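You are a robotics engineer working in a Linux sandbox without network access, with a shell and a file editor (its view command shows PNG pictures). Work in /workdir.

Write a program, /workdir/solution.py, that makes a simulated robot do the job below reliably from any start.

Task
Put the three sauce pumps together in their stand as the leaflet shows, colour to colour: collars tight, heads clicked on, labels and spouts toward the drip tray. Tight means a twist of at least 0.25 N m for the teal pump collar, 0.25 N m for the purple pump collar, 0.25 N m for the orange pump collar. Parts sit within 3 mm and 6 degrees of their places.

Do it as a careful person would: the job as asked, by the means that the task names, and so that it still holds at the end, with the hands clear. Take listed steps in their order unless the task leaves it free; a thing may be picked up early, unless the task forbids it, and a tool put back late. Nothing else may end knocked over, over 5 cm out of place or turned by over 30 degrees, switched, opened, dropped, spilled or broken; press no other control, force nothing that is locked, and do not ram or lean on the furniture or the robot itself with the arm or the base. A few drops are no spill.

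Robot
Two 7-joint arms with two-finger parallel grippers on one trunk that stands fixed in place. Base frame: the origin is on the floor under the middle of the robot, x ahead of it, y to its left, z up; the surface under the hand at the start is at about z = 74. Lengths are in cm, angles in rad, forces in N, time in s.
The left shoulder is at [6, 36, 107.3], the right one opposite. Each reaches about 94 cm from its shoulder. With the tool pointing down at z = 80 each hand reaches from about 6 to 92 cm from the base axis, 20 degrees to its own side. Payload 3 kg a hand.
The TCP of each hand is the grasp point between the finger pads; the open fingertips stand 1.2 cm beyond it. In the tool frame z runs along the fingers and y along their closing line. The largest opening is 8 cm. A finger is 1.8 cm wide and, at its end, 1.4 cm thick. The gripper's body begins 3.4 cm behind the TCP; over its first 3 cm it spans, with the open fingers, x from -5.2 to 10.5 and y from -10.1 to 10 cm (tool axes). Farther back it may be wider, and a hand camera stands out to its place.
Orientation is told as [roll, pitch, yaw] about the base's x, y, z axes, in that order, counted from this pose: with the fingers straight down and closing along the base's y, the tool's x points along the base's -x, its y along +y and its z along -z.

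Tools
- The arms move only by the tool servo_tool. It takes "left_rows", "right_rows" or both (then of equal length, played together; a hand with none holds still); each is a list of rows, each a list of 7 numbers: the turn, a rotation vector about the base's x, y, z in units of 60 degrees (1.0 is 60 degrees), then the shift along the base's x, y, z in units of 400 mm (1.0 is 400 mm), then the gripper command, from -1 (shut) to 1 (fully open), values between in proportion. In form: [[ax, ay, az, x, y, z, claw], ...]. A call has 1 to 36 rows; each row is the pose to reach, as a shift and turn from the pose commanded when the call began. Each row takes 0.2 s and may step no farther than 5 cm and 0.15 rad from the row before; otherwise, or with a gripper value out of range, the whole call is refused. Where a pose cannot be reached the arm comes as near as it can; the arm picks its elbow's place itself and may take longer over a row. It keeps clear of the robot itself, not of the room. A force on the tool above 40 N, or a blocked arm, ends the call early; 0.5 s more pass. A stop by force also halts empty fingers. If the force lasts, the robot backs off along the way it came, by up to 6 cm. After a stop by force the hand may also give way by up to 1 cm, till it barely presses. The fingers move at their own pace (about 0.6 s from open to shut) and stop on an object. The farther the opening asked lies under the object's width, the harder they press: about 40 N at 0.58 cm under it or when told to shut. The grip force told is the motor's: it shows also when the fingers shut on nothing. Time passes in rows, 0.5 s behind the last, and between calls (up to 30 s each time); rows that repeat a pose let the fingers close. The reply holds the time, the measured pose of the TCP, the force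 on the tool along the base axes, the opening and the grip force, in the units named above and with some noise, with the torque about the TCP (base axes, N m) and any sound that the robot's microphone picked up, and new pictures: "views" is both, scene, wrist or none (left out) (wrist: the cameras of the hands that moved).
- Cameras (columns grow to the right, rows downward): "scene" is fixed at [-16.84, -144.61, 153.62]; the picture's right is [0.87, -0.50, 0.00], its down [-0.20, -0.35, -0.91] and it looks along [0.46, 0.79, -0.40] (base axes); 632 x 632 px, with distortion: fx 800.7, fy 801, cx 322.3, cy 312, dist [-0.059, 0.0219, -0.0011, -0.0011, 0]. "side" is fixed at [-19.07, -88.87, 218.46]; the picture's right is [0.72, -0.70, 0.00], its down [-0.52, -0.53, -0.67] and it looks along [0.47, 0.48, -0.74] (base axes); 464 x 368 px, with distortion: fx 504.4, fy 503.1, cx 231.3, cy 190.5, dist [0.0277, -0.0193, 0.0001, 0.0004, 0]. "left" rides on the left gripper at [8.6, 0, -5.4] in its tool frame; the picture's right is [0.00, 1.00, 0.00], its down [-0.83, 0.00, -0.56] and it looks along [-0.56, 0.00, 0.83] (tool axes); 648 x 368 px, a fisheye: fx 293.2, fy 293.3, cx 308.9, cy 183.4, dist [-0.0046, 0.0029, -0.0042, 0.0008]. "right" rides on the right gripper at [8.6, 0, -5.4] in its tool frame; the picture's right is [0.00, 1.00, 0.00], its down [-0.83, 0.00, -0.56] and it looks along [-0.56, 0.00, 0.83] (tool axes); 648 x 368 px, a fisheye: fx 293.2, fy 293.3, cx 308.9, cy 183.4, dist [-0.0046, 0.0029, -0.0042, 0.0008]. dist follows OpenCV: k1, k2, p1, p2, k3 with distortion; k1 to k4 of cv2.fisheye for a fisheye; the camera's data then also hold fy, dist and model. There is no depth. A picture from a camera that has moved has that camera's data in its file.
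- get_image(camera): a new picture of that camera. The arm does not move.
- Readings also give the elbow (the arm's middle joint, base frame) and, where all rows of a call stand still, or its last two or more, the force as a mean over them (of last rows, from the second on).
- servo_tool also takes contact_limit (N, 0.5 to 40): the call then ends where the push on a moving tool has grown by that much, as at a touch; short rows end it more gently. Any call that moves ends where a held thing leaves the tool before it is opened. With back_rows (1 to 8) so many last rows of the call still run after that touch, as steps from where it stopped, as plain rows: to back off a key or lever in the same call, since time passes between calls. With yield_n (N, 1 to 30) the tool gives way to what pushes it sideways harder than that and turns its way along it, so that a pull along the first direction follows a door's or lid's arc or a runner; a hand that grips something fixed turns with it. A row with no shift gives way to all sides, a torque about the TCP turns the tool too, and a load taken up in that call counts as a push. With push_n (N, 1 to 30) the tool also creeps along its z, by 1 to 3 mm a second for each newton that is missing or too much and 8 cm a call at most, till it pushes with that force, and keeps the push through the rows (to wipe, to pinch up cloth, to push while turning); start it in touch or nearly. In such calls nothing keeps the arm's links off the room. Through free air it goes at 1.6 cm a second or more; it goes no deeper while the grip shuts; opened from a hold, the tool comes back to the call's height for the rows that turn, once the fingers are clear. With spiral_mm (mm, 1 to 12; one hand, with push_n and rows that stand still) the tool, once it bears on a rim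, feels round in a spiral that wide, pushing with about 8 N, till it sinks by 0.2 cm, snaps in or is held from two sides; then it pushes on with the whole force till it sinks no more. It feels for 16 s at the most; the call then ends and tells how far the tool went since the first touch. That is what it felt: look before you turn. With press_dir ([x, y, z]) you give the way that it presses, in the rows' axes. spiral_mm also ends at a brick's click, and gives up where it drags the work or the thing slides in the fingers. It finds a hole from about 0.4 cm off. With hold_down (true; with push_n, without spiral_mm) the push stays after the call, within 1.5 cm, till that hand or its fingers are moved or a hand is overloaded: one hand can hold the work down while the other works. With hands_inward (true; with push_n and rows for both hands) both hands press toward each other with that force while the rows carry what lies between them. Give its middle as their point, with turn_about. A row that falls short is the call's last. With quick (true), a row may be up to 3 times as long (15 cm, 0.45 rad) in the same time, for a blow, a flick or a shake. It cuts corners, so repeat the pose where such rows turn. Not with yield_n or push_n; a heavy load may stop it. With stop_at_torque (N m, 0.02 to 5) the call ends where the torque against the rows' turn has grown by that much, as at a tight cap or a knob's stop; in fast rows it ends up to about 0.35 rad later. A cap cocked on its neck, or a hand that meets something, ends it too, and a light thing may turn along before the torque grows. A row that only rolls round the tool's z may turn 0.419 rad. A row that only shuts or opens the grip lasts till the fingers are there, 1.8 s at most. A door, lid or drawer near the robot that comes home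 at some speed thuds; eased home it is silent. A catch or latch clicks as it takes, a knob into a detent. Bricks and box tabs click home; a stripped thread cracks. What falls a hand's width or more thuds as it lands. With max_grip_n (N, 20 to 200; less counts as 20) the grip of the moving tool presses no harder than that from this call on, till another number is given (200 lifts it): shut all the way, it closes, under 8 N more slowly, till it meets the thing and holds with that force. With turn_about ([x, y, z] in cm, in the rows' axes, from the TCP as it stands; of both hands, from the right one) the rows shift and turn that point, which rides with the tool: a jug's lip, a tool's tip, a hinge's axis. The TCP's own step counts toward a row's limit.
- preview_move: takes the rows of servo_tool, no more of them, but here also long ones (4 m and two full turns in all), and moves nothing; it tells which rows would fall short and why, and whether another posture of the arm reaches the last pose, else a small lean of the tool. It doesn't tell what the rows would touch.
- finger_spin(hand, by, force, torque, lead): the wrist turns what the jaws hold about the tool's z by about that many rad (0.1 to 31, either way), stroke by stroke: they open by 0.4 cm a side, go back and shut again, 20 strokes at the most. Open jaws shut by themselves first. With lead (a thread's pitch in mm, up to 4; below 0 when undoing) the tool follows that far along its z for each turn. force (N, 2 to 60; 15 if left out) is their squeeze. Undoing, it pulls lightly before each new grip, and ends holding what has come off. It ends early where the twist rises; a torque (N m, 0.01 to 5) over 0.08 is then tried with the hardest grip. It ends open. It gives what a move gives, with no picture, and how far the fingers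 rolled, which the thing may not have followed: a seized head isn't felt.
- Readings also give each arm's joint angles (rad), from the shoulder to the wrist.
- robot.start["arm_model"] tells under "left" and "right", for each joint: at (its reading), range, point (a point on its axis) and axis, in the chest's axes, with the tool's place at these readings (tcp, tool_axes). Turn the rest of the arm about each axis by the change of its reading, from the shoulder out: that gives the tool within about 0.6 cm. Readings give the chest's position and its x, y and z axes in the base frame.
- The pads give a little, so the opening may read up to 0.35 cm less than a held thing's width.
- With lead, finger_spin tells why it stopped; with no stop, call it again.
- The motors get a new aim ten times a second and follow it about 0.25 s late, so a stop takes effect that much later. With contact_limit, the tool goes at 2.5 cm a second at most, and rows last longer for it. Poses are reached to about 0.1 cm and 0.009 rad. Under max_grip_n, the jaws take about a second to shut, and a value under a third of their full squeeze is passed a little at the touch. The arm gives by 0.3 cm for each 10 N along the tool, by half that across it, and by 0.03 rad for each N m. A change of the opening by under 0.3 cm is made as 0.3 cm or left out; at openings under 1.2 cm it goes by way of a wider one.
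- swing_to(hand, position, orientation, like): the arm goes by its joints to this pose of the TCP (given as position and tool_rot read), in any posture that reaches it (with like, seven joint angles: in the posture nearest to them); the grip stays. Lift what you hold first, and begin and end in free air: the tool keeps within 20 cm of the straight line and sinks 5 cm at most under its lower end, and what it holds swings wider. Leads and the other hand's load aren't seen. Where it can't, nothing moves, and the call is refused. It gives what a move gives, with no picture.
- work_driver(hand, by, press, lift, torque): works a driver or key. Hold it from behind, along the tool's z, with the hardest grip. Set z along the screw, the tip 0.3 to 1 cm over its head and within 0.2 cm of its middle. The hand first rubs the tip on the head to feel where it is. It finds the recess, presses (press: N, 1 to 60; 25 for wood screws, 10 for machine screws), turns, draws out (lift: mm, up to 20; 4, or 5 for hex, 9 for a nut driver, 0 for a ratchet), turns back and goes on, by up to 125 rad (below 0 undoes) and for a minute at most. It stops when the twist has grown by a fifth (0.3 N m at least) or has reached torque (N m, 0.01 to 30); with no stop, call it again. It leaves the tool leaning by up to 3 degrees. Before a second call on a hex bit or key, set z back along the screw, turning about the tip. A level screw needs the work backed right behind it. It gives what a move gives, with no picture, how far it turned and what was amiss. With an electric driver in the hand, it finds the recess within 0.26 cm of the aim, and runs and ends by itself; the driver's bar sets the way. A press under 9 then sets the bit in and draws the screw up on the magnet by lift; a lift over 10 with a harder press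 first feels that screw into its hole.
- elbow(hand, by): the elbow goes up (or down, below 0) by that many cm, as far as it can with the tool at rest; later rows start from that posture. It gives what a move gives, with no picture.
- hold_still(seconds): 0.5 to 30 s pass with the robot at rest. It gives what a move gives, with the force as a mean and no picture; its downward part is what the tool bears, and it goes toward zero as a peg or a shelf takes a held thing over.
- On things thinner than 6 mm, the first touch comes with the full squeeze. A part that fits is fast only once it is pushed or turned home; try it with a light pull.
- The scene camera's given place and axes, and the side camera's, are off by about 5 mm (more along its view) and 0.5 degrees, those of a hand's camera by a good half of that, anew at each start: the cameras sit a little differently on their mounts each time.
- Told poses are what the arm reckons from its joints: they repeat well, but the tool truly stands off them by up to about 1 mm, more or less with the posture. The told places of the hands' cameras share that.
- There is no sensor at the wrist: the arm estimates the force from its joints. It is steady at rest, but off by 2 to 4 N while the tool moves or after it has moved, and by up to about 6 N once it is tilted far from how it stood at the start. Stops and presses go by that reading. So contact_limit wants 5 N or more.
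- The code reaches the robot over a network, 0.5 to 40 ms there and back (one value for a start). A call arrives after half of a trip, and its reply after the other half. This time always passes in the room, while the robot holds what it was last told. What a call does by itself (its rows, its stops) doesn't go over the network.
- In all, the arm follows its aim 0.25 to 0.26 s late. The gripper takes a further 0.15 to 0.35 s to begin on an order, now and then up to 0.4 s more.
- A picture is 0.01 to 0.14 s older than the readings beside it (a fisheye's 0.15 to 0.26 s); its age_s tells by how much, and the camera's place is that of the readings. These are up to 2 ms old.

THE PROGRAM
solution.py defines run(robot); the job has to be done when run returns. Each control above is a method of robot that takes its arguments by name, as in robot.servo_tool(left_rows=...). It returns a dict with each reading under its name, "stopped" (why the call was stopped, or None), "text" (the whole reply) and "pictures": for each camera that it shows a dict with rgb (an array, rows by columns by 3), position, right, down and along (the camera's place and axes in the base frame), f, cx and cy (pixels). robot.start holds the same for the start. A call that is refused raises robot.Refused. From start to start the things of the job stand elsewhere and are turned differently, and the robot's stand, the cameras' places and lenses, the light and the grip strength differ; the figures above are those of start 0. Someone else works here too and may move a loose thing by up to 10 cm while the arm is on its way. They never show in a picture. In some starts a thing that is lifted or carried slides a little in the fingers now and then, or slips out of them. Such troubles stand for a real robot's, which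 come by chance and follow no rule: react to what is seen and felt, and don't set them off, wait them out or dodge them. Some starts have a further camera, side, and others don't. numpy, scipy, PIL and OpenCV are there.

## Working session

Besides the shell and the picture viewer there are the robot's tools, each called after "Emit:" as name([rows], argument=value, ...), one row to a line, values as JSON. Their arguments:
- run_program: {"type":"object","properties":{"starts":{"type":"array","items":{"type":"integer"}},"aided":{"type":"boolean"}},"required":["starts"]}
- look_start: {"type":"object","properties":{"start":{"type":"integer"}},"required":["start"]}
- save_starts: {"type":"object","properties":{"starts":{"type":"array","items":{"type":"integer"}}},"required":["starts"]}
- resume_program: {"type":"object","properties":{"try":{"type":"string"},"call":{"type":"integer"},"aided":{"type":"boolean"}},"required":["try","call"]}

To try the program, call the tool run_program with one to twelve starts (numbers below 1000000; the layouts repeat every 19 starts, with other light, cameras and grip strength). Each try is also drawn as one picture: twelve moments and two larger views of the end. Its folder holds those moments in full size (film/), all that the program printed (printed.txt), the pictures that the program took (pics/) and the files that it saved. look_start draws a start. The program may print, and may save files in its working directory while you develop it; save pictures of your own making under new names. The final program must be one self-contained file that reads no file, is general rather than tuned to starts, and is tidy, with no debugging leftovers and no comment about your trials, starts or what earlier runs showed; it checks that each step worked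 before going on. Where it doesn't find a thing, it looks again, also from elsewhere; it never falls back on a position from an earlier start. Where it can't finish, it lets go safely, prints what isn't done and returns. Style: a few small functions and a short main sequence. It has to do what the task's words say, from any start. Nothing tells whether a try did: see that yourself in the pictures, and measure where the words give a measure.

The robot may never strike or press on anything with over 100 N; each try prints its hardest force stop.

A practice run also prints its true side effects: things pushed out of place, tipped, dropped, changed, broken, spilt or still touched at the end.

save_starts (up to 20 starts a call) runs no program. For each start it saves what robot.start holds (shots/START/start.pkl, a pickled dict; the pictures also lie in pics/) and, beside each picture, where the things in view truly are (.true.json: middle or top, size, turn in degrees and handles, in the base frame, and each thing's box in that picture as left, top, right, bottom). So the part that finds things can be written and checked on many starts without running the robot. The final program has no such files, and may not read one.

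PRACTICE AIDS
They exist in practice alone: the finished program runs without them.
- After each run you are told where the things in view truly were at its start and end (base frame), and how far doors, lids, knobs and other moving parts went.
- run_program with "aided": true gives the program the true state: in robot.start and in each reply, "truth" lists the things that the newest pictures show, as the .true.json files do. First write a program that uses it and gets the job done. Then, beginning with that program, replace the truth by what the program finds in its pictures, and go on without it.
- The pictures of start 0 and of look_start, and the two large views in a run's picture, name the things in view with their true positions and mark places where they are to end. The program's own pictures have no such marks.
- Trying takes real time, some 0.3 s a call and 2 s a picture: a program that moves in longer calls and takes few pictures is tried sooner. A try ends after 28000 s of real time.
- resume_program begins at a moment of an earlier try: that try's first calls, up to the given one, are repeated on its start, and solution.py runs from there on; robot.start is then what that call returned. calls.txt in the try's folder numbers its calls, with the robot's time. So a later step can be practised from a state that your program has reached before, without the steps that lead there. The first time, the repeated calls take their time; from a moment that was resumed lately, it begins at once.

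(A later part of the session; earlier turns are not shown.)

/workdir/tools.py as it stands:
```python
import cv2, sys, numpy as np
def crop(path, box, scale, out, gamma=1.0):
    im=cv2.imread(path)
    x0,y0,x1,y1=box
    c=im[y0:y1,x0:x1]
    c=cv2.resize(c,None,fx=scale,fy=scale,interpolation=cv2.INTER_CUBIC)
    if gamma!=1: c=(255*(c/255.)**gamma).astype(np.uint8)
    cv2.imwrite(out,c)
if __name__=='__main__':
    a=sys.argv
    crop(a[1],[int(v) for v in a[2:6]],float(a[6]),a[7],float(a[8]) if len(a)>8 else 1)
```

View /workdir/tmp/sheet0b.png

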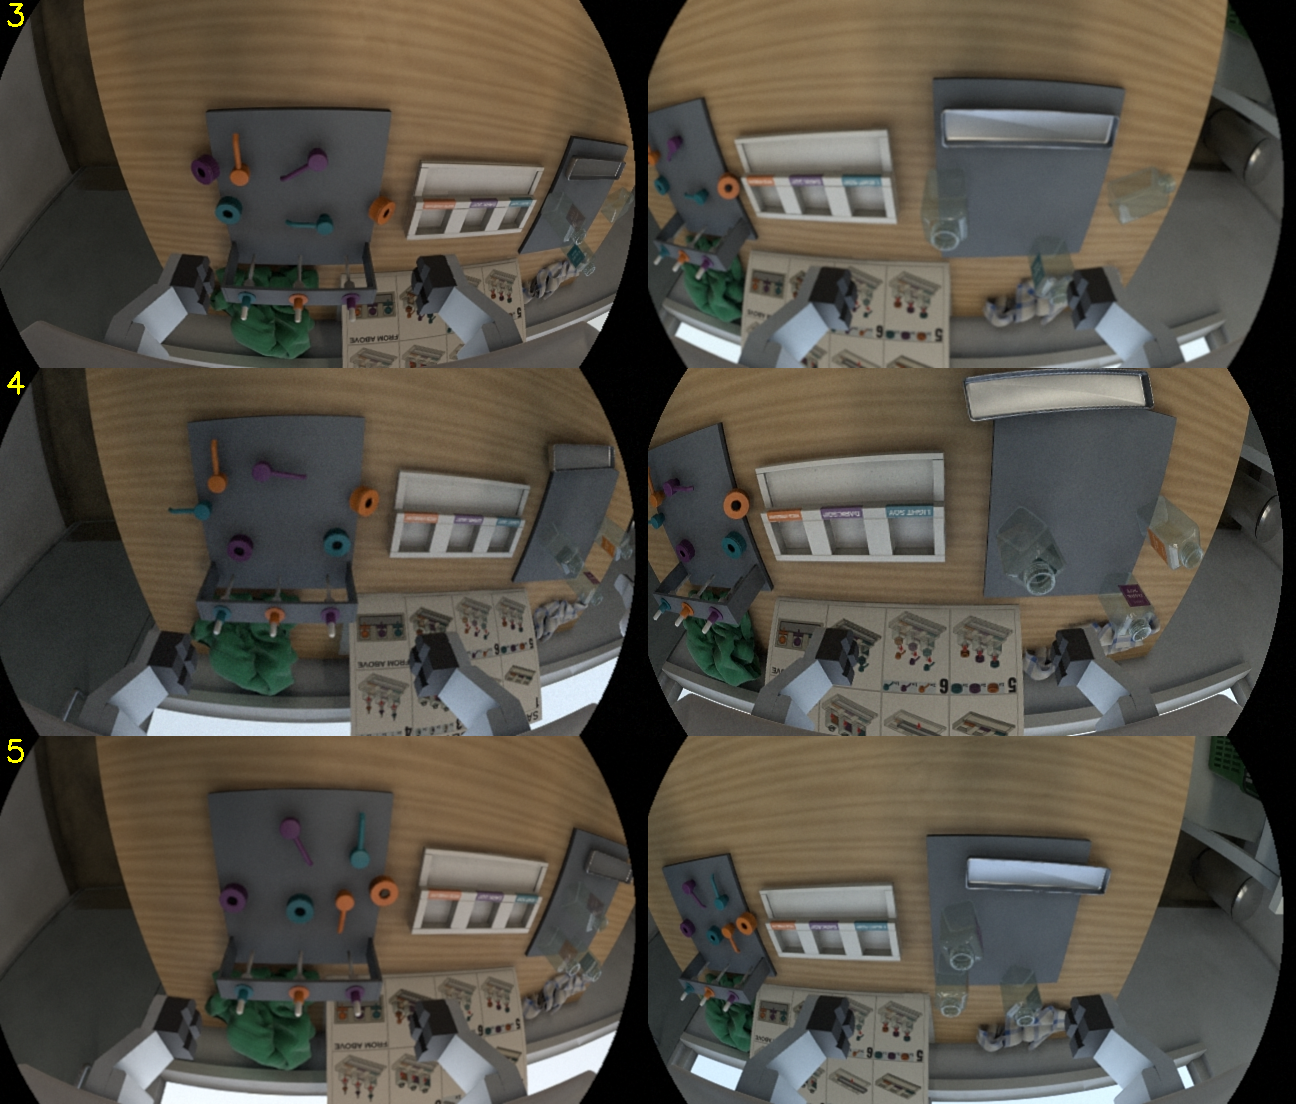

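View /workdir/tmp/sheet1a.png

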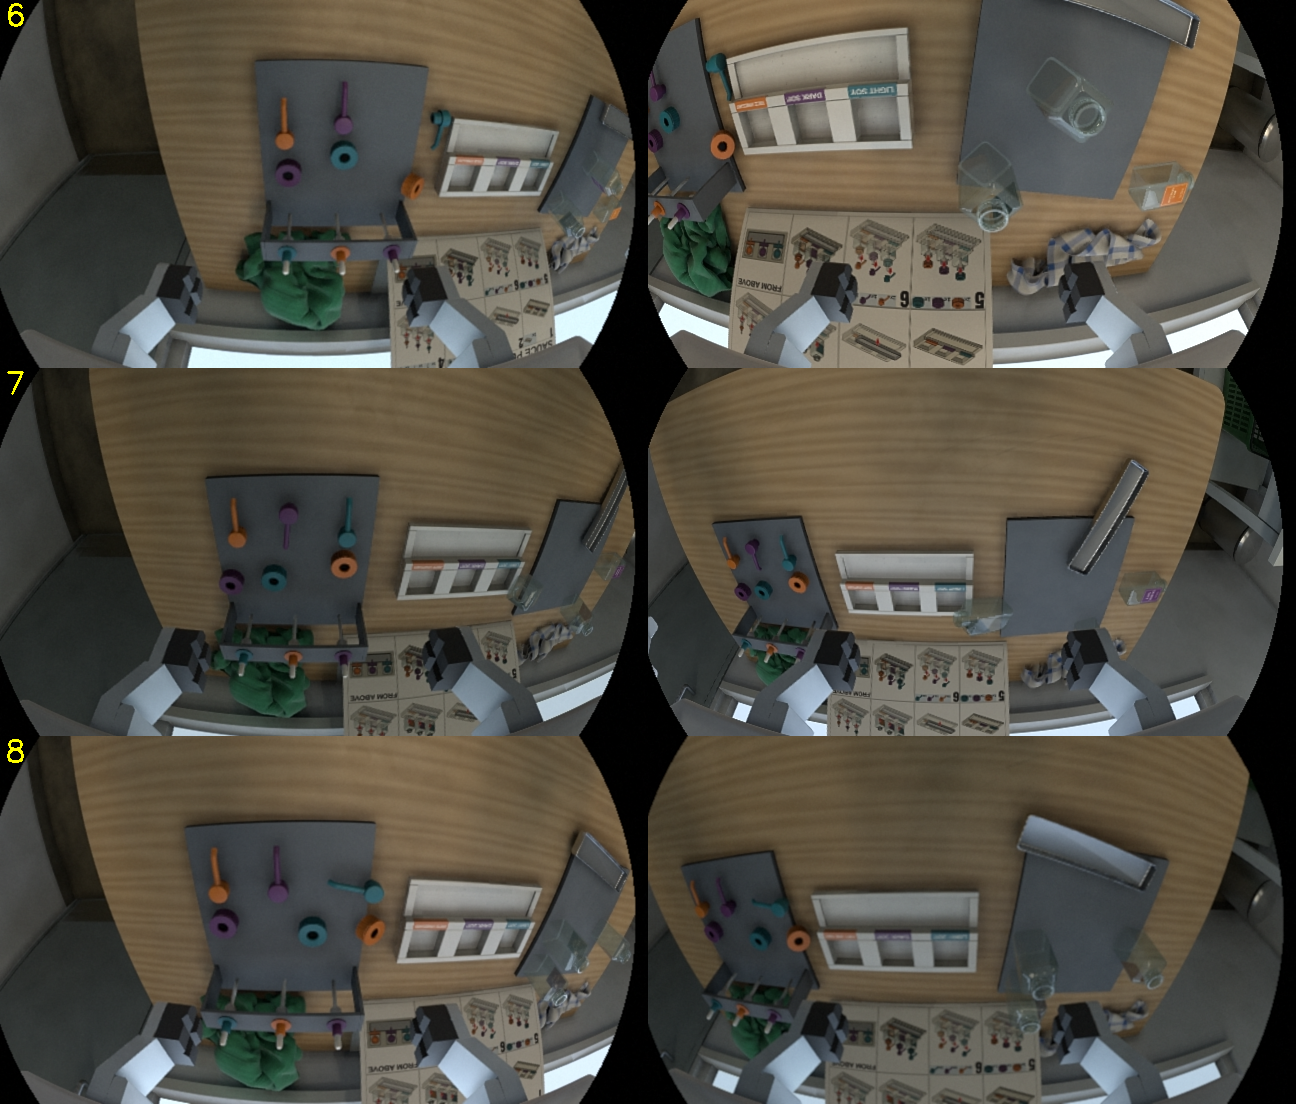

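Emit:
look_start(start=7)

```text
time: 0.0
left_position: [40.63, 5.86, 111.06]
left_tool_rot: [0.0, 0.0, 0.0]
left_ft_force: [0.0, 0.0, 0.0]
left_moment: [0.0, 0.0, 0.0]
left_gripper_width: 8.01
left_grip_force: 0.1
left_joint angles: [0.562, -0.297, 0.141, 2.286, 0.045, 1.152, 0.681]
left_elbow: [4.1, 35.79, 139.9]
right_position: [47.89, -31.3, 106.99]
right_tool_rot: [0.0, 0.0, 0.0]
right_ft_force: [0.0, 0.0, 0.0]
right_moment: [0.0, 0.0, 0.0]
right_gripper_width: 8.01
right_grip_force: 0.1
right_joint angles: [0.023, -0.38, 0.084, 2.473, 0.035, 1.049, 0.084]
right_elbow: [1.9, -35.41, 139.69]
chest position: [0.0, 0.01, 107.29]
chest axes: [[1.0, 0.0004, 0.0], [-0.0004, 1.0, 0.0], [0.0, 0.0, 1.0]]
pictures: runs/002_start7/pics/000_scene.png, runs/002_start7/pics/000_right.png, runs/002_start7/pics/000_left.png, runs/002_start7/pics/000_side.png
```

View /workdir/runs/002_start7/pics/000_scene.png

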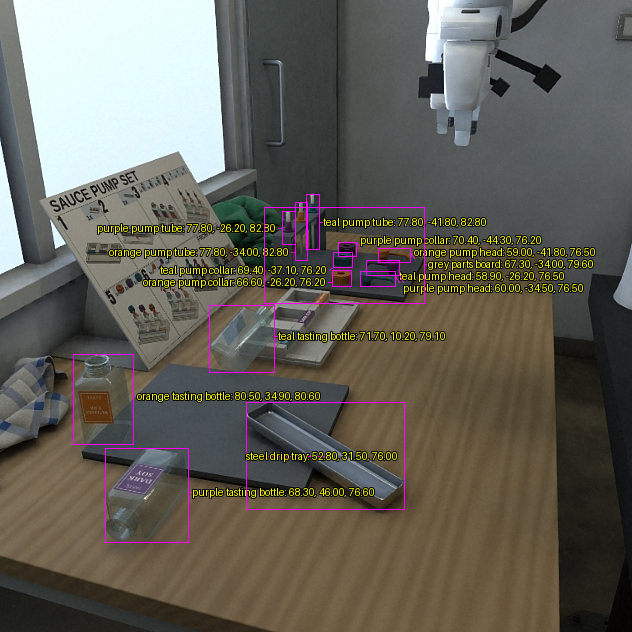

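```bash
cd /workdir; python3 - <<'EOF'
import cv2,numpy as np
ims=[]
for s in range(19):
    im=cv2.imread(f'shots/{s}/pics/000_scene.png')[200:500,150:600].copy()
    cv2.putText(im,str(s),(5,25),0,1,(0,255,255),2); ims.append(im)
ims.append(ims[0]*0)
cv2.imwrite('tmp/a.png',np.vstack([np.hstack(ims[i*4:i*4+4]) for i in range(5)]))
import pickle
for s in range(19):
    st=pickle.load(open(f'shots/{s}/start.pkl','rb'))
    p=st['pictures']['left']
    print(s,{k:v for k,v in p.items() if k in('f','cx','cy','fy','dist')},p['rgb'].shape, st['pictures']['scene']['position'], st['pictures']['scene']['f'])
print(p.keys(), type(p['position']), p['rgb'].dtype)
EOF
ls runs
```

```text
0 {'f': 293.2, 'cx': 308.9, 'cy': 183.4, 'fy': 293.3, 'dist': array([-0.0046,  0.0029, -0.0042,  0.0008])} (368, 648, 3) [ -16.84 -144.61  153.62] 800.7
1 {'f': 293.2, 'cx': 308.9, 'cy': 183.4, 'fy': 293.3, 'dist': array([-0.0046,  0.0029, -0.0042,  0.0008])} (368, 648, 3) [-20.08 146.13 144.51] 800.7
2 {'f': 293.2, 'cx': 308.9, 'cy': 183.4, 'fy': 293.3, 'dist': array([-0.0046,  0.0029, -0.0042,  0.0008])} (368, 648, 3) [ 23.16  84.92 120.67] 619.1
3 {'f': 293.2, 'cx': 308.9, 'cy': 183.4, 'fy': 293.3, 'dist': array([-0.0046,  0.0029, -0.0042,  0.0008])} (368, 648, 3) [-12.61 106.73 119.13] 800.7
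4 {'f': 293.2, 'cx': 308.9, 'cy': 183.4, 'fy': 293.3, 'dist': array([-0.0046,  0.0029, -0.0042,  0.0008])} (368, 648, 3) [ 36.39 -87.78 123.32] 606.6
5 {'f': 293.2, 'cx': 308.9, 'cy': 183.4, 'fy': 293.3, 'dist': array([-0.0046,  0.0029, -0.0042,  0.0008])} (368, 648, 3) [ 31.97  84.34 114.37] 662.0
6 {'f': 293.2, 'cx': 308.9, 'cy': 183.4, 'fy': 293.3, 'dist': array([-0.0046,  0.0029, -0.0042,  0.0008])} (368, 648, 3) [ 11.3  -73.59 130.72] 496.0
7 {'f': 293.2, 'cx': 308.9, 'cy': 183.4, 'fy': 293.3, 'dist': array([-0.0046,  0.0029, -0.0042,  0.0008])} (368, 648, 3) [ 32.3   93.81 123.68] 650.1
8 {'f': 293.2, 'cx': 308.9, 'cy': 183.4, 'fy': 293.3, 'dist': array([-0.0046,  0.0029, -0.0042,  0.0008])} (368, 648, 3) [ 19.14  85.39 121.57] 682.0
9 {'f': 293.2, 'cx': 308.9, 'cy': 183.4, 'fy': 293.3, 'dist': array([-0.0046,  0.0029, -0.0042,  0.0008])} (368, 648, 3) [ 46.02  96.01 116.91] 600.4
10 {'f': 293.2, 'cx': 308.9, 'cy': 183.4, 'fy': 293.3, 'dist': array([-0.0046,  0.0029, -0.0042,  0.0008])} (368, 648, 3) [  21.45 -115.08  116.86] 800.7
11 {'f': 293.2, 'cx': 308.9, 'cy': 183.4, 'fy': 293.3, 'dist': array([-0.0046,  0.0029, -0.0042,  0.0008])} (368, 648, 3) [ 23.63 -84.16 116.94] 519.3
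12 {'f': 293.2, 'cx': 308.9, 'cy': 183.4, 'fy': 293.3, 'dist': array([-0.0046,  0.0029, -0.0042,  0.0008])} (368, 648, 3) [ 17.37  79.78 125.74] 587.0
13 {'f': 293.2, 'cx': 308.9, 'cy': 183.4, 'fy': 293.3, 'dist': array([-0.0046,  0.0029, -0.0042,  0.0008])} (368, 648, 3) [ 10.7  -78.83 109.24] 512.0
14 {'f': 293.2, 'cx': 308.9, 'cy': 183.4, 'fy': 293.3, 'dist': array([-0.0046,  0.0029, -0.0042,  0.0008])} (368, 648, 3) [  -4.22 -114.89  135.45] 733.8
15 {'f': 293.2, 'cx': 308.9, 'cy': 183.4, 'fy': 293.3, 'dist': array([-0.0046,  0.0029, -0.0042,  0.0008])} (368, 648, 3) [ 35.6   93.82 115.25] 636.2
16 {'f': 293.2, 'cx': 308.9, 'cy': 183.4, 'fy': 293.3, 'dist': array([-0.0046,  0.0029, -0.0042,  0.0008])} (368, 648, 3) [ 40.64  97.47 111.32] 585.3
17 {'f': 293.2, 'cx': 308.9, 'cy': 183.4, 'fy': 293.3, 'dist': array([-0.0046,  0.0029, -0.0042,  0.0008])} (368, 648, 3) [  8.97  81.57 110.19] 574.5
18 {'f': 293.2, 'cx': 308.9, 'cy': 183.4, 'fy': 293.3, 'dist': array([-0.0046,  0.0029, -0.0042,  0.0008])} (368, 648, 3) [ 17.68  87.99 110.7 ] 640.3
dict_keys(['position', 'right', 'down', 'along', 'f', 'cx', 'cy', 'fy', 'dist', 'model', 'age_s', 'rgb']) <class 'numpy.ndarray'> uint8
002_start7
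```

View /workdir/tmp/a.png

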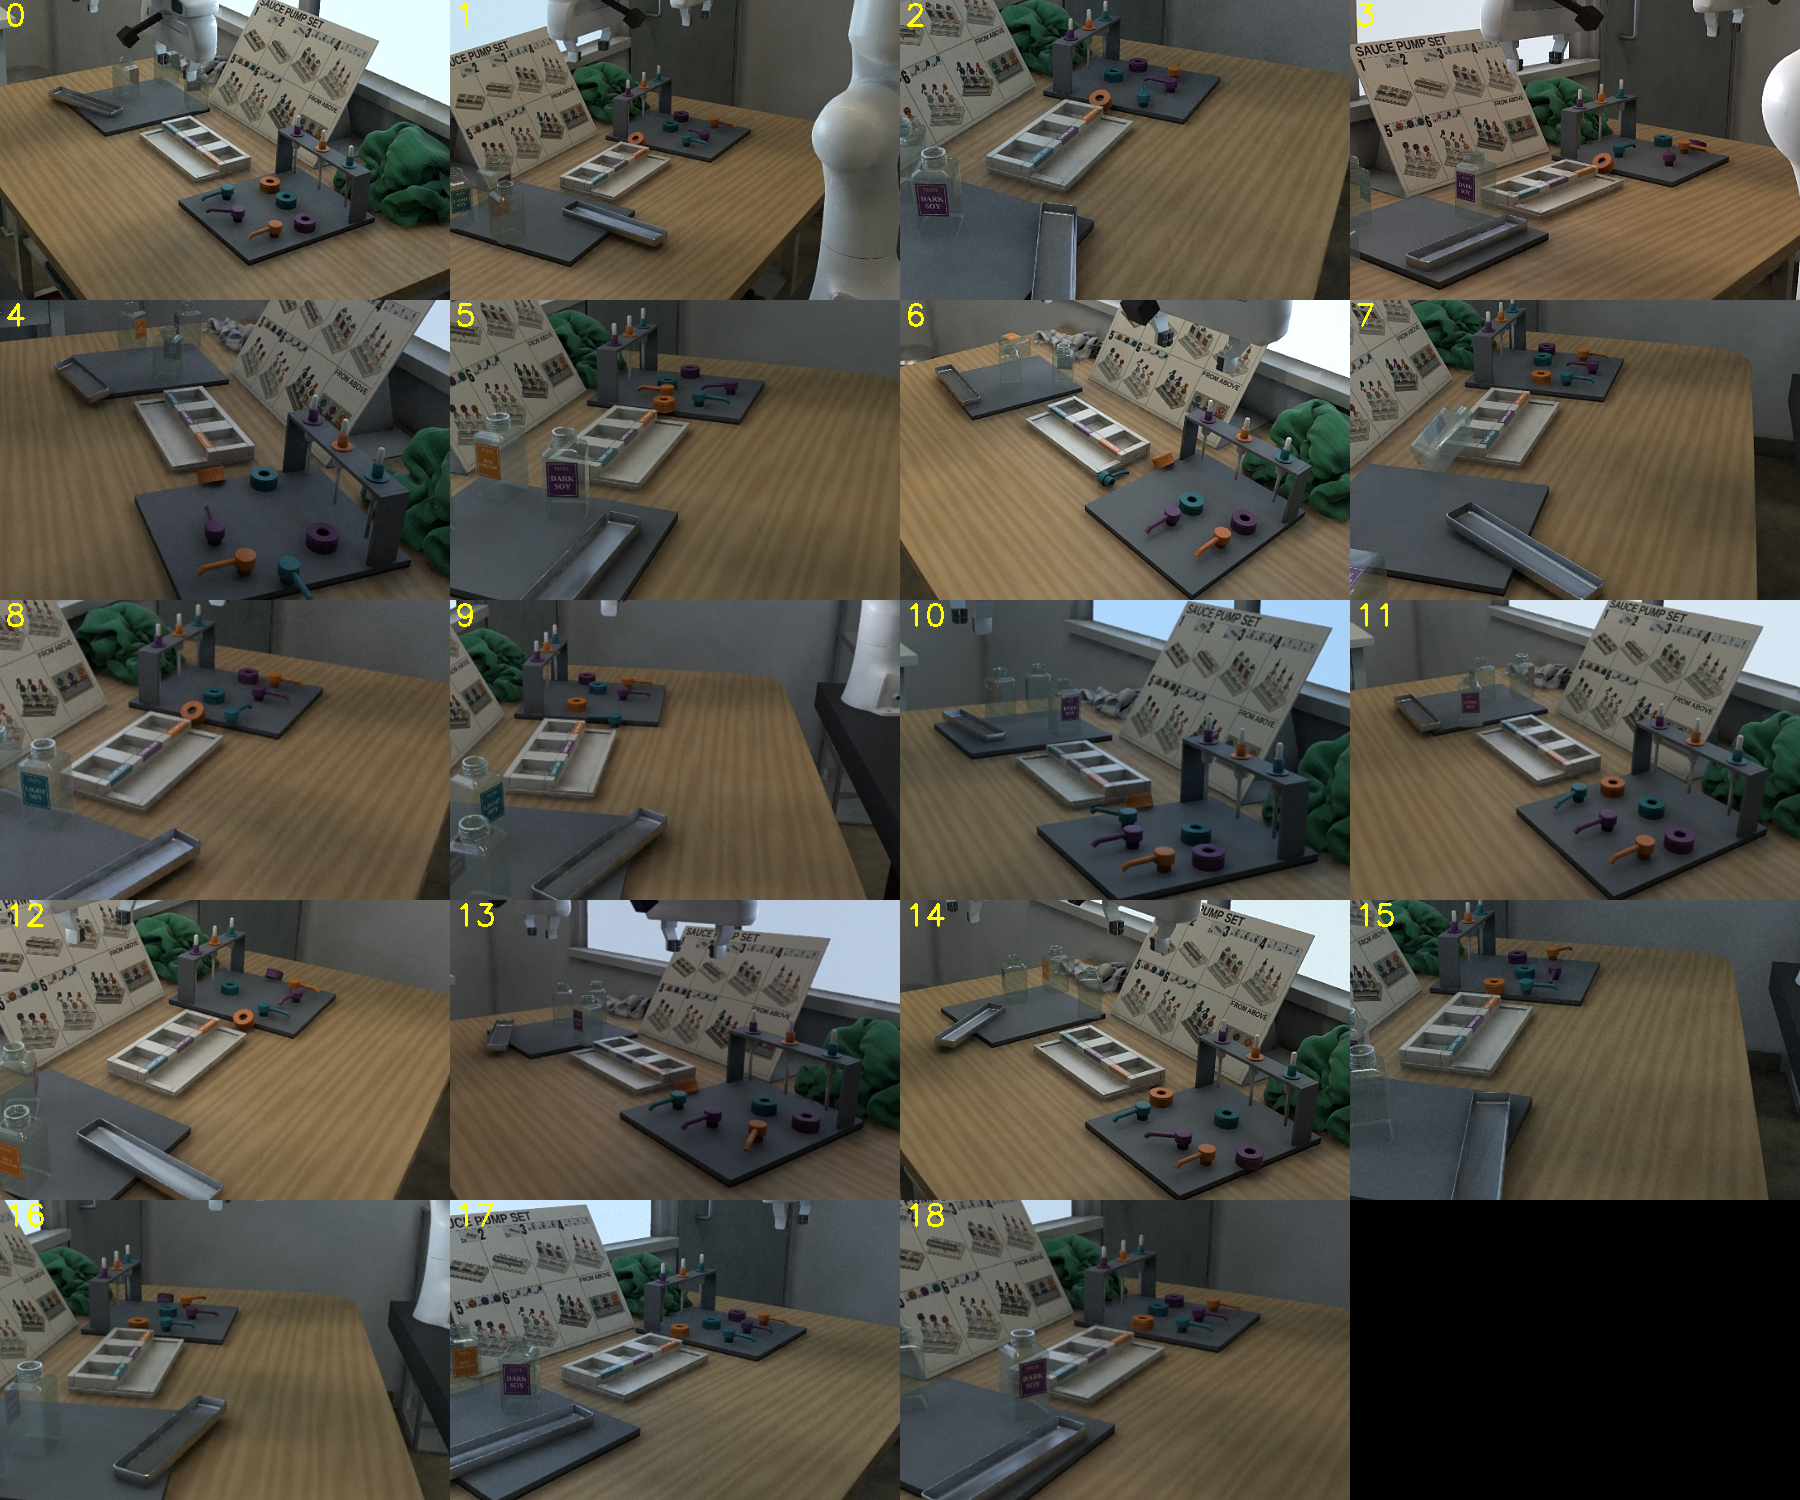

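```bash
cd /workdir; mkdir -p dev; cat > dev/base.py <<'EOF'
import numpy as np, cv2, pickle, time
from scipy.spatial.transform import Rotation as Rot
DOWN = np.diag([-1.0, 1.0, -1.0])
CAM_AT = np.array([8.6, 0, -5.4])
def rot(v): return Rot.from_rotvec(v).as_matrix()
def tool(yaw=0.0, pitch=0.0):
    """yaw deg about z; pitch>0 points the fingers forward (away from the camera side)"""
    return rot([0,0,np.radians(yaw)]) @ rot([0,-np.radians(pitch),0]) @ DOWN
class Hand:
    def __init__(s, robot, name):
        s.robot, s.name = robot, name
        s.claw = 1.0
        s.take(robot.start)
    def take(s, r):
        s.last = r
        s.p = np.array(r[s.name+'_position'], float)
        s.R = Rot.from_euler('xyz', r[s.name+'_tool_rot']).as_matrix() @ DOWN
        s.width = r[s.name+'_gripper_width']
        s.force = np.array(r[s.name+'_ft_force'])
        return r
    def rows(s, p, R, step, turn):
        d = np.asarray(p,float)-s.p
        w = Rot.from_matrix(R @ s.R.T).as_rotvec()
        n = max(1,int(np.ceil(max(np.linalg.norm(d)/step, np.linalg.norm(w)/turn))))
        return n,[[*(w*k/n/np.radians(60)),*(d*k/n/40),s.claw] for k in range(1,n+1)]
    def move(s, p=None, R=None, step=4.0, turn=0.14, **kw):
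        p = s.p if p is None else p; R = s.R if R is None else R
        while True:
            n,rows = s.rows(p,R,step,turn)
            r = s.take(s.robot.servo_tool(**{s.name+'_rows':rows[:36]}, views='none', **kw))
            if n<=36 or r['stopped']: 
                if r['stopped']: print('STOP',s.name,r['stopped'],s.p)
                return r
    def grip(s, w, n=4, **kw):
        s.claw = float(np.clip(w/4-1,-1,1))
        return s.take(s.robot.servo_tool(**{s.name+'_rows':[[0,0,0,0,0,0,s.claw]]*n}, views='none', **kw))
    def pic(s, tag=None):
        r = s.take(s.robot.get_image(camera=s.name))
        pic = dict(r['pictures'][s.name]); pic['p']=s.p.copy(); pic['R']=s.R.copy(); pic['width']=s.width; pic['truth']=r.get('truth'); pic['hand']=s.name
        if tag: pickle.dump(pic,open(f'{tag}.pkl','wb'))
        return pic
    def look(s, target, dist, yaw, pitch, off=0.0):
        R = tool(yaw,pitch)
        a=np.radians(34.2+off)
        along = R @ np.array([-np.sin(a),0,np.cos(a)])
        return s.move(np.array(target)-along*dist-R@CAM_AT, R)
EOF
cat > dev/ex1.py <<'EOF'
def run(robot):
    L,Rr = Hand(robot,'left'),Hand(robot,'right')
    import os,sys; print(os.getcwd(), os.listdir('.'), sys.version, os.cpu_count())
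    L.move([50,30,105])
    H=Rr
    # leaflet
    for i,(y,z) in enumerate([(4,97),(-6,97),(-14,97),(-22,97),(4,84),(-6,84),(-14,84),(-22,84)]):
        x = 84+(z-74)*0.45
        r=H.look([x,y,z],24,0,25 if z>90 else 10,off=-8); print(r['text'] if i==0 else H.p)
        H.pic(f'leaf{i}')
    H.move([60,-9,100],tool())
    H.look([67,-9,76],25,0,-20); H.pic('stand0')
    H.look([67,-9,76],20,0,0); H.pic('stand1')
    H.look([70,-9,76],25,90,0); H.pic('stand2')
    H.move([60,-39,100],tool())
    H.look([78,-39,84],20,0,30); H.pic('rack0')
    H.look([65,-39,76],20,0,20); H.pic('parts0')
    H.move([60,-39,100],tool())
    L.move([55,24,100])
    L.look([67.3,24.1,81],20,0,25); L.pic('bot0')
    L.look([67.3,24.1,81],20,0,0,off=-20); L.pic('bot1')
    L.move([55,24,100],tool())
    L.look([56.4,25.3,76],20,21,0,off=-20); L.pic('tray0')
    print(L.last['text'])
EOF
cat dev/base.py dev/ex1.py > solution.py
```

```text
(no output)
```

Emit:
run_program(starts=[0], aided=true)

```text
start 0: the program crashed; ended at 6 s after 3 calls; force stops 0; side effects: none; picture: runs/003_start0/film.png
truly, at the start (base frame, cm): teal tasting bottle middle [81.6, 28.6, 80.6], turned 94.0 degrees; teal pump tube middle [77.8, -46.8, 82.8], turned 90.0 degrees; purple tasting bottle middle [79.7, 10.5, 80.6], turned 163.0 degrees; purple pump tube middle [77.8, -31.2, 82.8], turned 90.0 degrees; orange tasting bottle middle [67.3, 24.1, 80.6], turned 100.0 degrees; orange pump tube middle [77.8, -39.0, 82.8], turned 90.0 degrees; steel drip tray middle [56.4, 25.3, 76.0], turned 111.0 degrees; teal pump collar middle [69.8, -39.0, 76.2], turned 90.0 degrees; teal pump head middle [58.9, -31.2, 76.5], turned -90.0 degrees; purple pump collar middle [67.7, -47.4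, 76.2], turned 146.0 degrees; purple pump head middle [56.8, -37.5, 76.5], turned -132.0 degrees; orange pump collar middle [70.7, -32.5, 76.2], turned 126.0 degrees; orange pump head middle [59.0, -46.8, 76.5], turned -90.0 degrees; grey bottle board middle [68.1, 20.5, 74.6], turned -89.0 degrees; grey parts board middle [67.3, -39.0, 79.6], turned -90.0 degrees; pump stand middle [67.0, -9.0, 75.5], turned -90.0 degrees
truly, at the end (base frame, cm): teal tasting bottle middle [81.6, 28.6, 80.6], turned 94.0 degrees; teal pump tube middle [77.8, -46.8, 82.8], turned 90.0 degrees; purple tasting bottle middle [79.7, 10.5, 80.6], turned 163.0 degrees; purple pump tube middle [77.8, -31.2, 82.8], turned 90.0 degrees; orange tasting bottle middle [67.3, 24.1, 80.6], turned 100.0 degrees; orange pump tube middle [77.8, -39.0, 82.8], turned 90.0 degrees; steel drip tray middle [56.4, 25.3, 76.0], turned 111.0 degrees; teal pump collar middle [69.8, -39.0, 76.2], turned 90.0 degrees; teal pump head middle [58.9, -31.2, 76.5], turned -90.0 degrees; purple pump collar middle [67.7, -47.4, 76.2], turned 146.0 degrees; purple pump head middle [56.8, -37.5, 76.5], turned -132.0 degrees; orange pump collar middle [70.7, -32.5, 76.2], turned 126.0 degrees; orange pump head middle [59.0, -46.8, 76.5], turned -90.0 degrees; pump leaflet middle [94.8, -7.4, 87.3], turned -90.0 degrees; grey bottle board middle [68.1, 20.5, 74.6], turned -89.0 degrees; pump stand middle [67.0, -9.0, 75.5], turned -90.0 degrees
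/workdir/runs/003_start0 ['.link', 'solution.py', 'printed.txt', 'pics'] 3.13.15 (main, Aug  5 2026, 12:25:43) [GCC 15.3.0] 2
time: 5.5
left_position: [50.04, 29.89, 105.02]
left_tool_rot: [0.0, 0.0, 0.002]
left_ft_force: [-0.1, -0.1, 0.1]
left_moment: [-0.05, 0.22, -0.01]
left_gripper_width: 8.01
left_grip_force: 0.0
left_joint angles: [0.154, -0.284, -0.014, 2.438, -0.005, 0.988, 0.143]
left_elbow: [5.12, 36.3, 139.9]
right_position: [82.39, 0.89, 110.16]
right_tool_rot: [0.002, -0.398, 0.0]
right_ft_force: [2.0, -0.5, -1.0]
right_moment: [-0.05, 0.03, 0.08]
right_gripper_width: 8.01
right_grip_force: 0.0
right_joint angles: [0.468, 1.059, 0.073, 0.449, -0.257, 1.286, 0.522]
right_elbow: [33.92, -21.2, 115.59]
right hand out of reach, approached as far as the arm can: row 12 (row 12: the arm is stretched; short by 0.7 cm and 0.0 rad)
right joints allow a turn about the tool's z of: [1.571, -4.189]
chest position: [0.01, 0.0, 107.32]
chest axes: [[1.0, 0.0001, -0.0001], [-0.0001, 1.0, 0.0], [0.0001, 0.0, 1.0]]
Traceback (most recent call last):
  File "solution.py", line 56, in run
    H.pic(f'leaf{i}')
    ~~~~~^^^^^^^^^^^^
  File "solution.py", line 38, in pic
    r = s.take(s.robot.get_image(camera=s.name))
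  File "solution.py", line 16, in take
    s.p = np.array(r[s.name+'_position'], float)
                   ~^^^^^^^^^^^^^^^^^^^^
KeyError: 'right_position'
```

```bash
cd /workdir; sed -i 's/r = s.take(s.robot.get_image(camera=s.name))/r = s.robot.get_image(camera=s.name)/' dev/base.py
sed -i 's/H.look(\[x,y,z\],24,0,25 if z>90 else 10,off=-8); print(r\[.text.\] if i==0 else H.p)/H.look([x,y,z],22,0,35 if z>90 else 25,off=-5)/' dev/ex1.py
cat dev/base.py dev/ex1.py > solution.py; cat runs/003_start0/calls.txt; ls runs/003_start0 runs/003_start0/pics
```

```text
1 2.1 s servo_tool
2 5.5 s servo_tool
3 5.6 s get_image
runs/003_start0:
calls.txt
film
film.png
pics
printed.txt
solution.py

runs/003_start0/pics:
000_left.json
000_left.png
000_right.json
000_right.png
000_scene.json
000_scene.png
000_side.json
000_side.png
004_right.json
004_right.png
```

Emit:
run_program(starts=[0], aided=true)

```text
start 0: the program ran to its end; ended at 42 s after 38 calls; force stops 0; side effects: none; picture: runs/004_start0/film.png
truly, at the start (base frame, cm): teal tasting bottle middle [81.6, 28.6, 80.6], turned 94.0 degrees; teal pump tube middle [77.8, -46.8, 82.8], turned 90.0 degrees; purple tasting bottle middle [79.7, 10.5, 80.6], turned 163.0 degrees; purple pump tube middle [77.8, -31.2, 82.8], turned 90.0 degrees; orange tasting bottle middle [67.3, 24.1, 80.6], turned 100.0 degrees; orange pump tube middle [77.8, -39.0, 82.8], turned 90.0 degrees; steel drip tray middle [56.4, 25.3, 76.0], turned 111.0 degrees; teal pump collar middle [69.8, -39.0, 76.2], turned 90.0 degrees; teal pump head middle [58.9, -31.2, 76.5], turned -90.0 degrees; purple pump collar middle [67.7, -47.4, 76.2], turned 146.0 degrees; purple pump head middle [56.8, -37.5, 76.5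], turned -132.0 degrees; orange pump collar middle [70.7, -32.5, 76.2], turned 126.0 degrees; orange pump head middle [59.0, -46.8, 76.5], turned -90.0 degrees; grey bottle board middle [68.1, 20.5, 74.6], turned -89.0 degrees; grey parts board middle [67.3, -39.0, 79.6], turned -90.0 degrees; pump stand middle [67.0, -9.0, 75.5], turned -90.0 degrees
truly, at the end (base frame, cm): teal tasting bottle middle [81.6, 28.6, 80.6], turned 94.0 degrees; teal pump tube middle [77.8, -46.8, 82.8], turned 90.0 degrees; purple tasting bottle middle [79.7, 10.5, 80.6], turned 163.0 degrees; purple pump tube middle [77.8, -31.2, 82.8], turned 90.0 degrees; orange tasting bottle middle [67.3, 24.1, 80.6], turned 100.0 degrees; orange pump tube middle [77.8, -39.0, 82.8], turned 90.0 degrees; steel drip tray middle [56.4, 25.3, 76.0], turned 111.0 degrees; teal pump collar middle [69.8, -39.0, 76.2], turned 90.0 degrees; teal pump head middle [58.9, -31.2, 76.5], turned -90.0 degrees; purple pump collar middle [67.7, -47.4, 76.2], turned 146.0 degrees; purple pump head middle [56.8, -37.5, 76.5], turned -132.0 degrees; orange pump collar middle [70.7, -32.5, 76.2], turned 126.0 degrees; orange pump head middle [59.0, -46.8, 76.5], turned -90.0 degrees; grey bottle board middle [68.1, 20.5, 74.6], turned -89.0 degrees; grey parts board middle [67.3, -39.0, 79.6], turned -90.0 degrees; checked tea towel middle [96.2, 30.8, 75.9], its own corners [[96.2, 17.9, 74.2], [100.8, 26.3, 74.1], [87.5, 41.8, 75.0], [94.2, 34.4, 77.7]], 21% lying open
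/workdir/runs/004_start0 ['.link', 'solution.py', 'printed.txt', 'pics'] 3.13.15 (main, Aug  5 2026, 12:25:43) [GCC 15.3.0] 2
time: 42.1
left_position: [59.91, 26.57, 90.04]
left_tool_rot: [0.0, -0.004, 0.365]
left_ft_force: [-0.8, -1.3, 0.2]
left_moment: [0.05, 0.01, 0.01]
left_gripper_width: 8.01
left_grip_force: 0.0
left_joint angles: [0.026, 0.251, 0.147, 2.231, -0.061, 0.66, 0.581]
left_elbow: [21.7, 34.4, 135.9]
right_position: [60.09, -39.05, 99.91]
right_tool_rot: [-0.003, 0.0, 0.005]
right_ft_force: [0.4, -0.7, 1.1]
right_moment: [0.02, 0.06, 0.04]
right_gripper_width: 8.01
right_grip_force: 0.0
right_joint angles: [-0.457, 0.073, 0.407, 2.182, -0.042, 0.894, -0.03]
right_elbow: [16.29, -37.4, 138.31]
left joints allow a turn about the tool's z of: [4.887, -1.571]
chest position: [-0.03, -0.01, 107.32]
chest axes: [[1.0, 0.0, 0.0003], [0.0, 1.0, 0.0002], [-0.0003, -0.0002, 1.0]]
```

```bash
cd /workdir; cat >> tools.py <<'EOF'
def sheet(files, out, cols=2, scale=1.0, gamma=0.75, flip=False, box=None):
    import pickle,os
    ims=[]
    for f in files:
        im = pickle.load(open(f,'rb'))['rgb'][...,::-1] if f.endswith('pkl') else cv2.imread(f)
        if box: im=im[box[1]:box[3],box[0]:box[2]]
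        if flip: im=im[::-1,::-1]
        im=cv2.resize(np.ascontiguousarray(im),None,fx=scale,fy=scale,interpolation=cv2.INTER_CUBIC)
        im=(255*(im/255.)**gamma).astype(np.uint8)
        cv2.putText(im,os.path.basename(f)[:-4],(5,18),0,0.6,(0,255,255),2); ims.append(im)
    while len(ims)%cols: ims.append(ims[0]*0)
    cv2.imwrite(out,np.vstack([np.hstack(ims[i:i+cols]) for i in range(0,len(ims),cols)]))
EOF
python3 -c "
from tools import *
d='runs/004_start0/'
sheet([d+f'leaf{i}.pkl' for i in (0,1,2,3)],'tmp/a.png',2,1.5,flip=True)
sheet([d+f'leaf{i}.pkl' for i in (4,5,6,7)],'tmp/b.png',2,1.5,flip=True)
sheet([d+f'{i}.pkl' for i in 'stand0 stand1 stand2 rack0'.split()],'tmp/c.png',2,1.5,flip=True)
sheet([d+f'{i}.pkl' for i in 'parts0 bot0 bot1 tray0'.split()],'tmp/d.png',2,1.5,flip=True)
"
```

```text
(no output)
```

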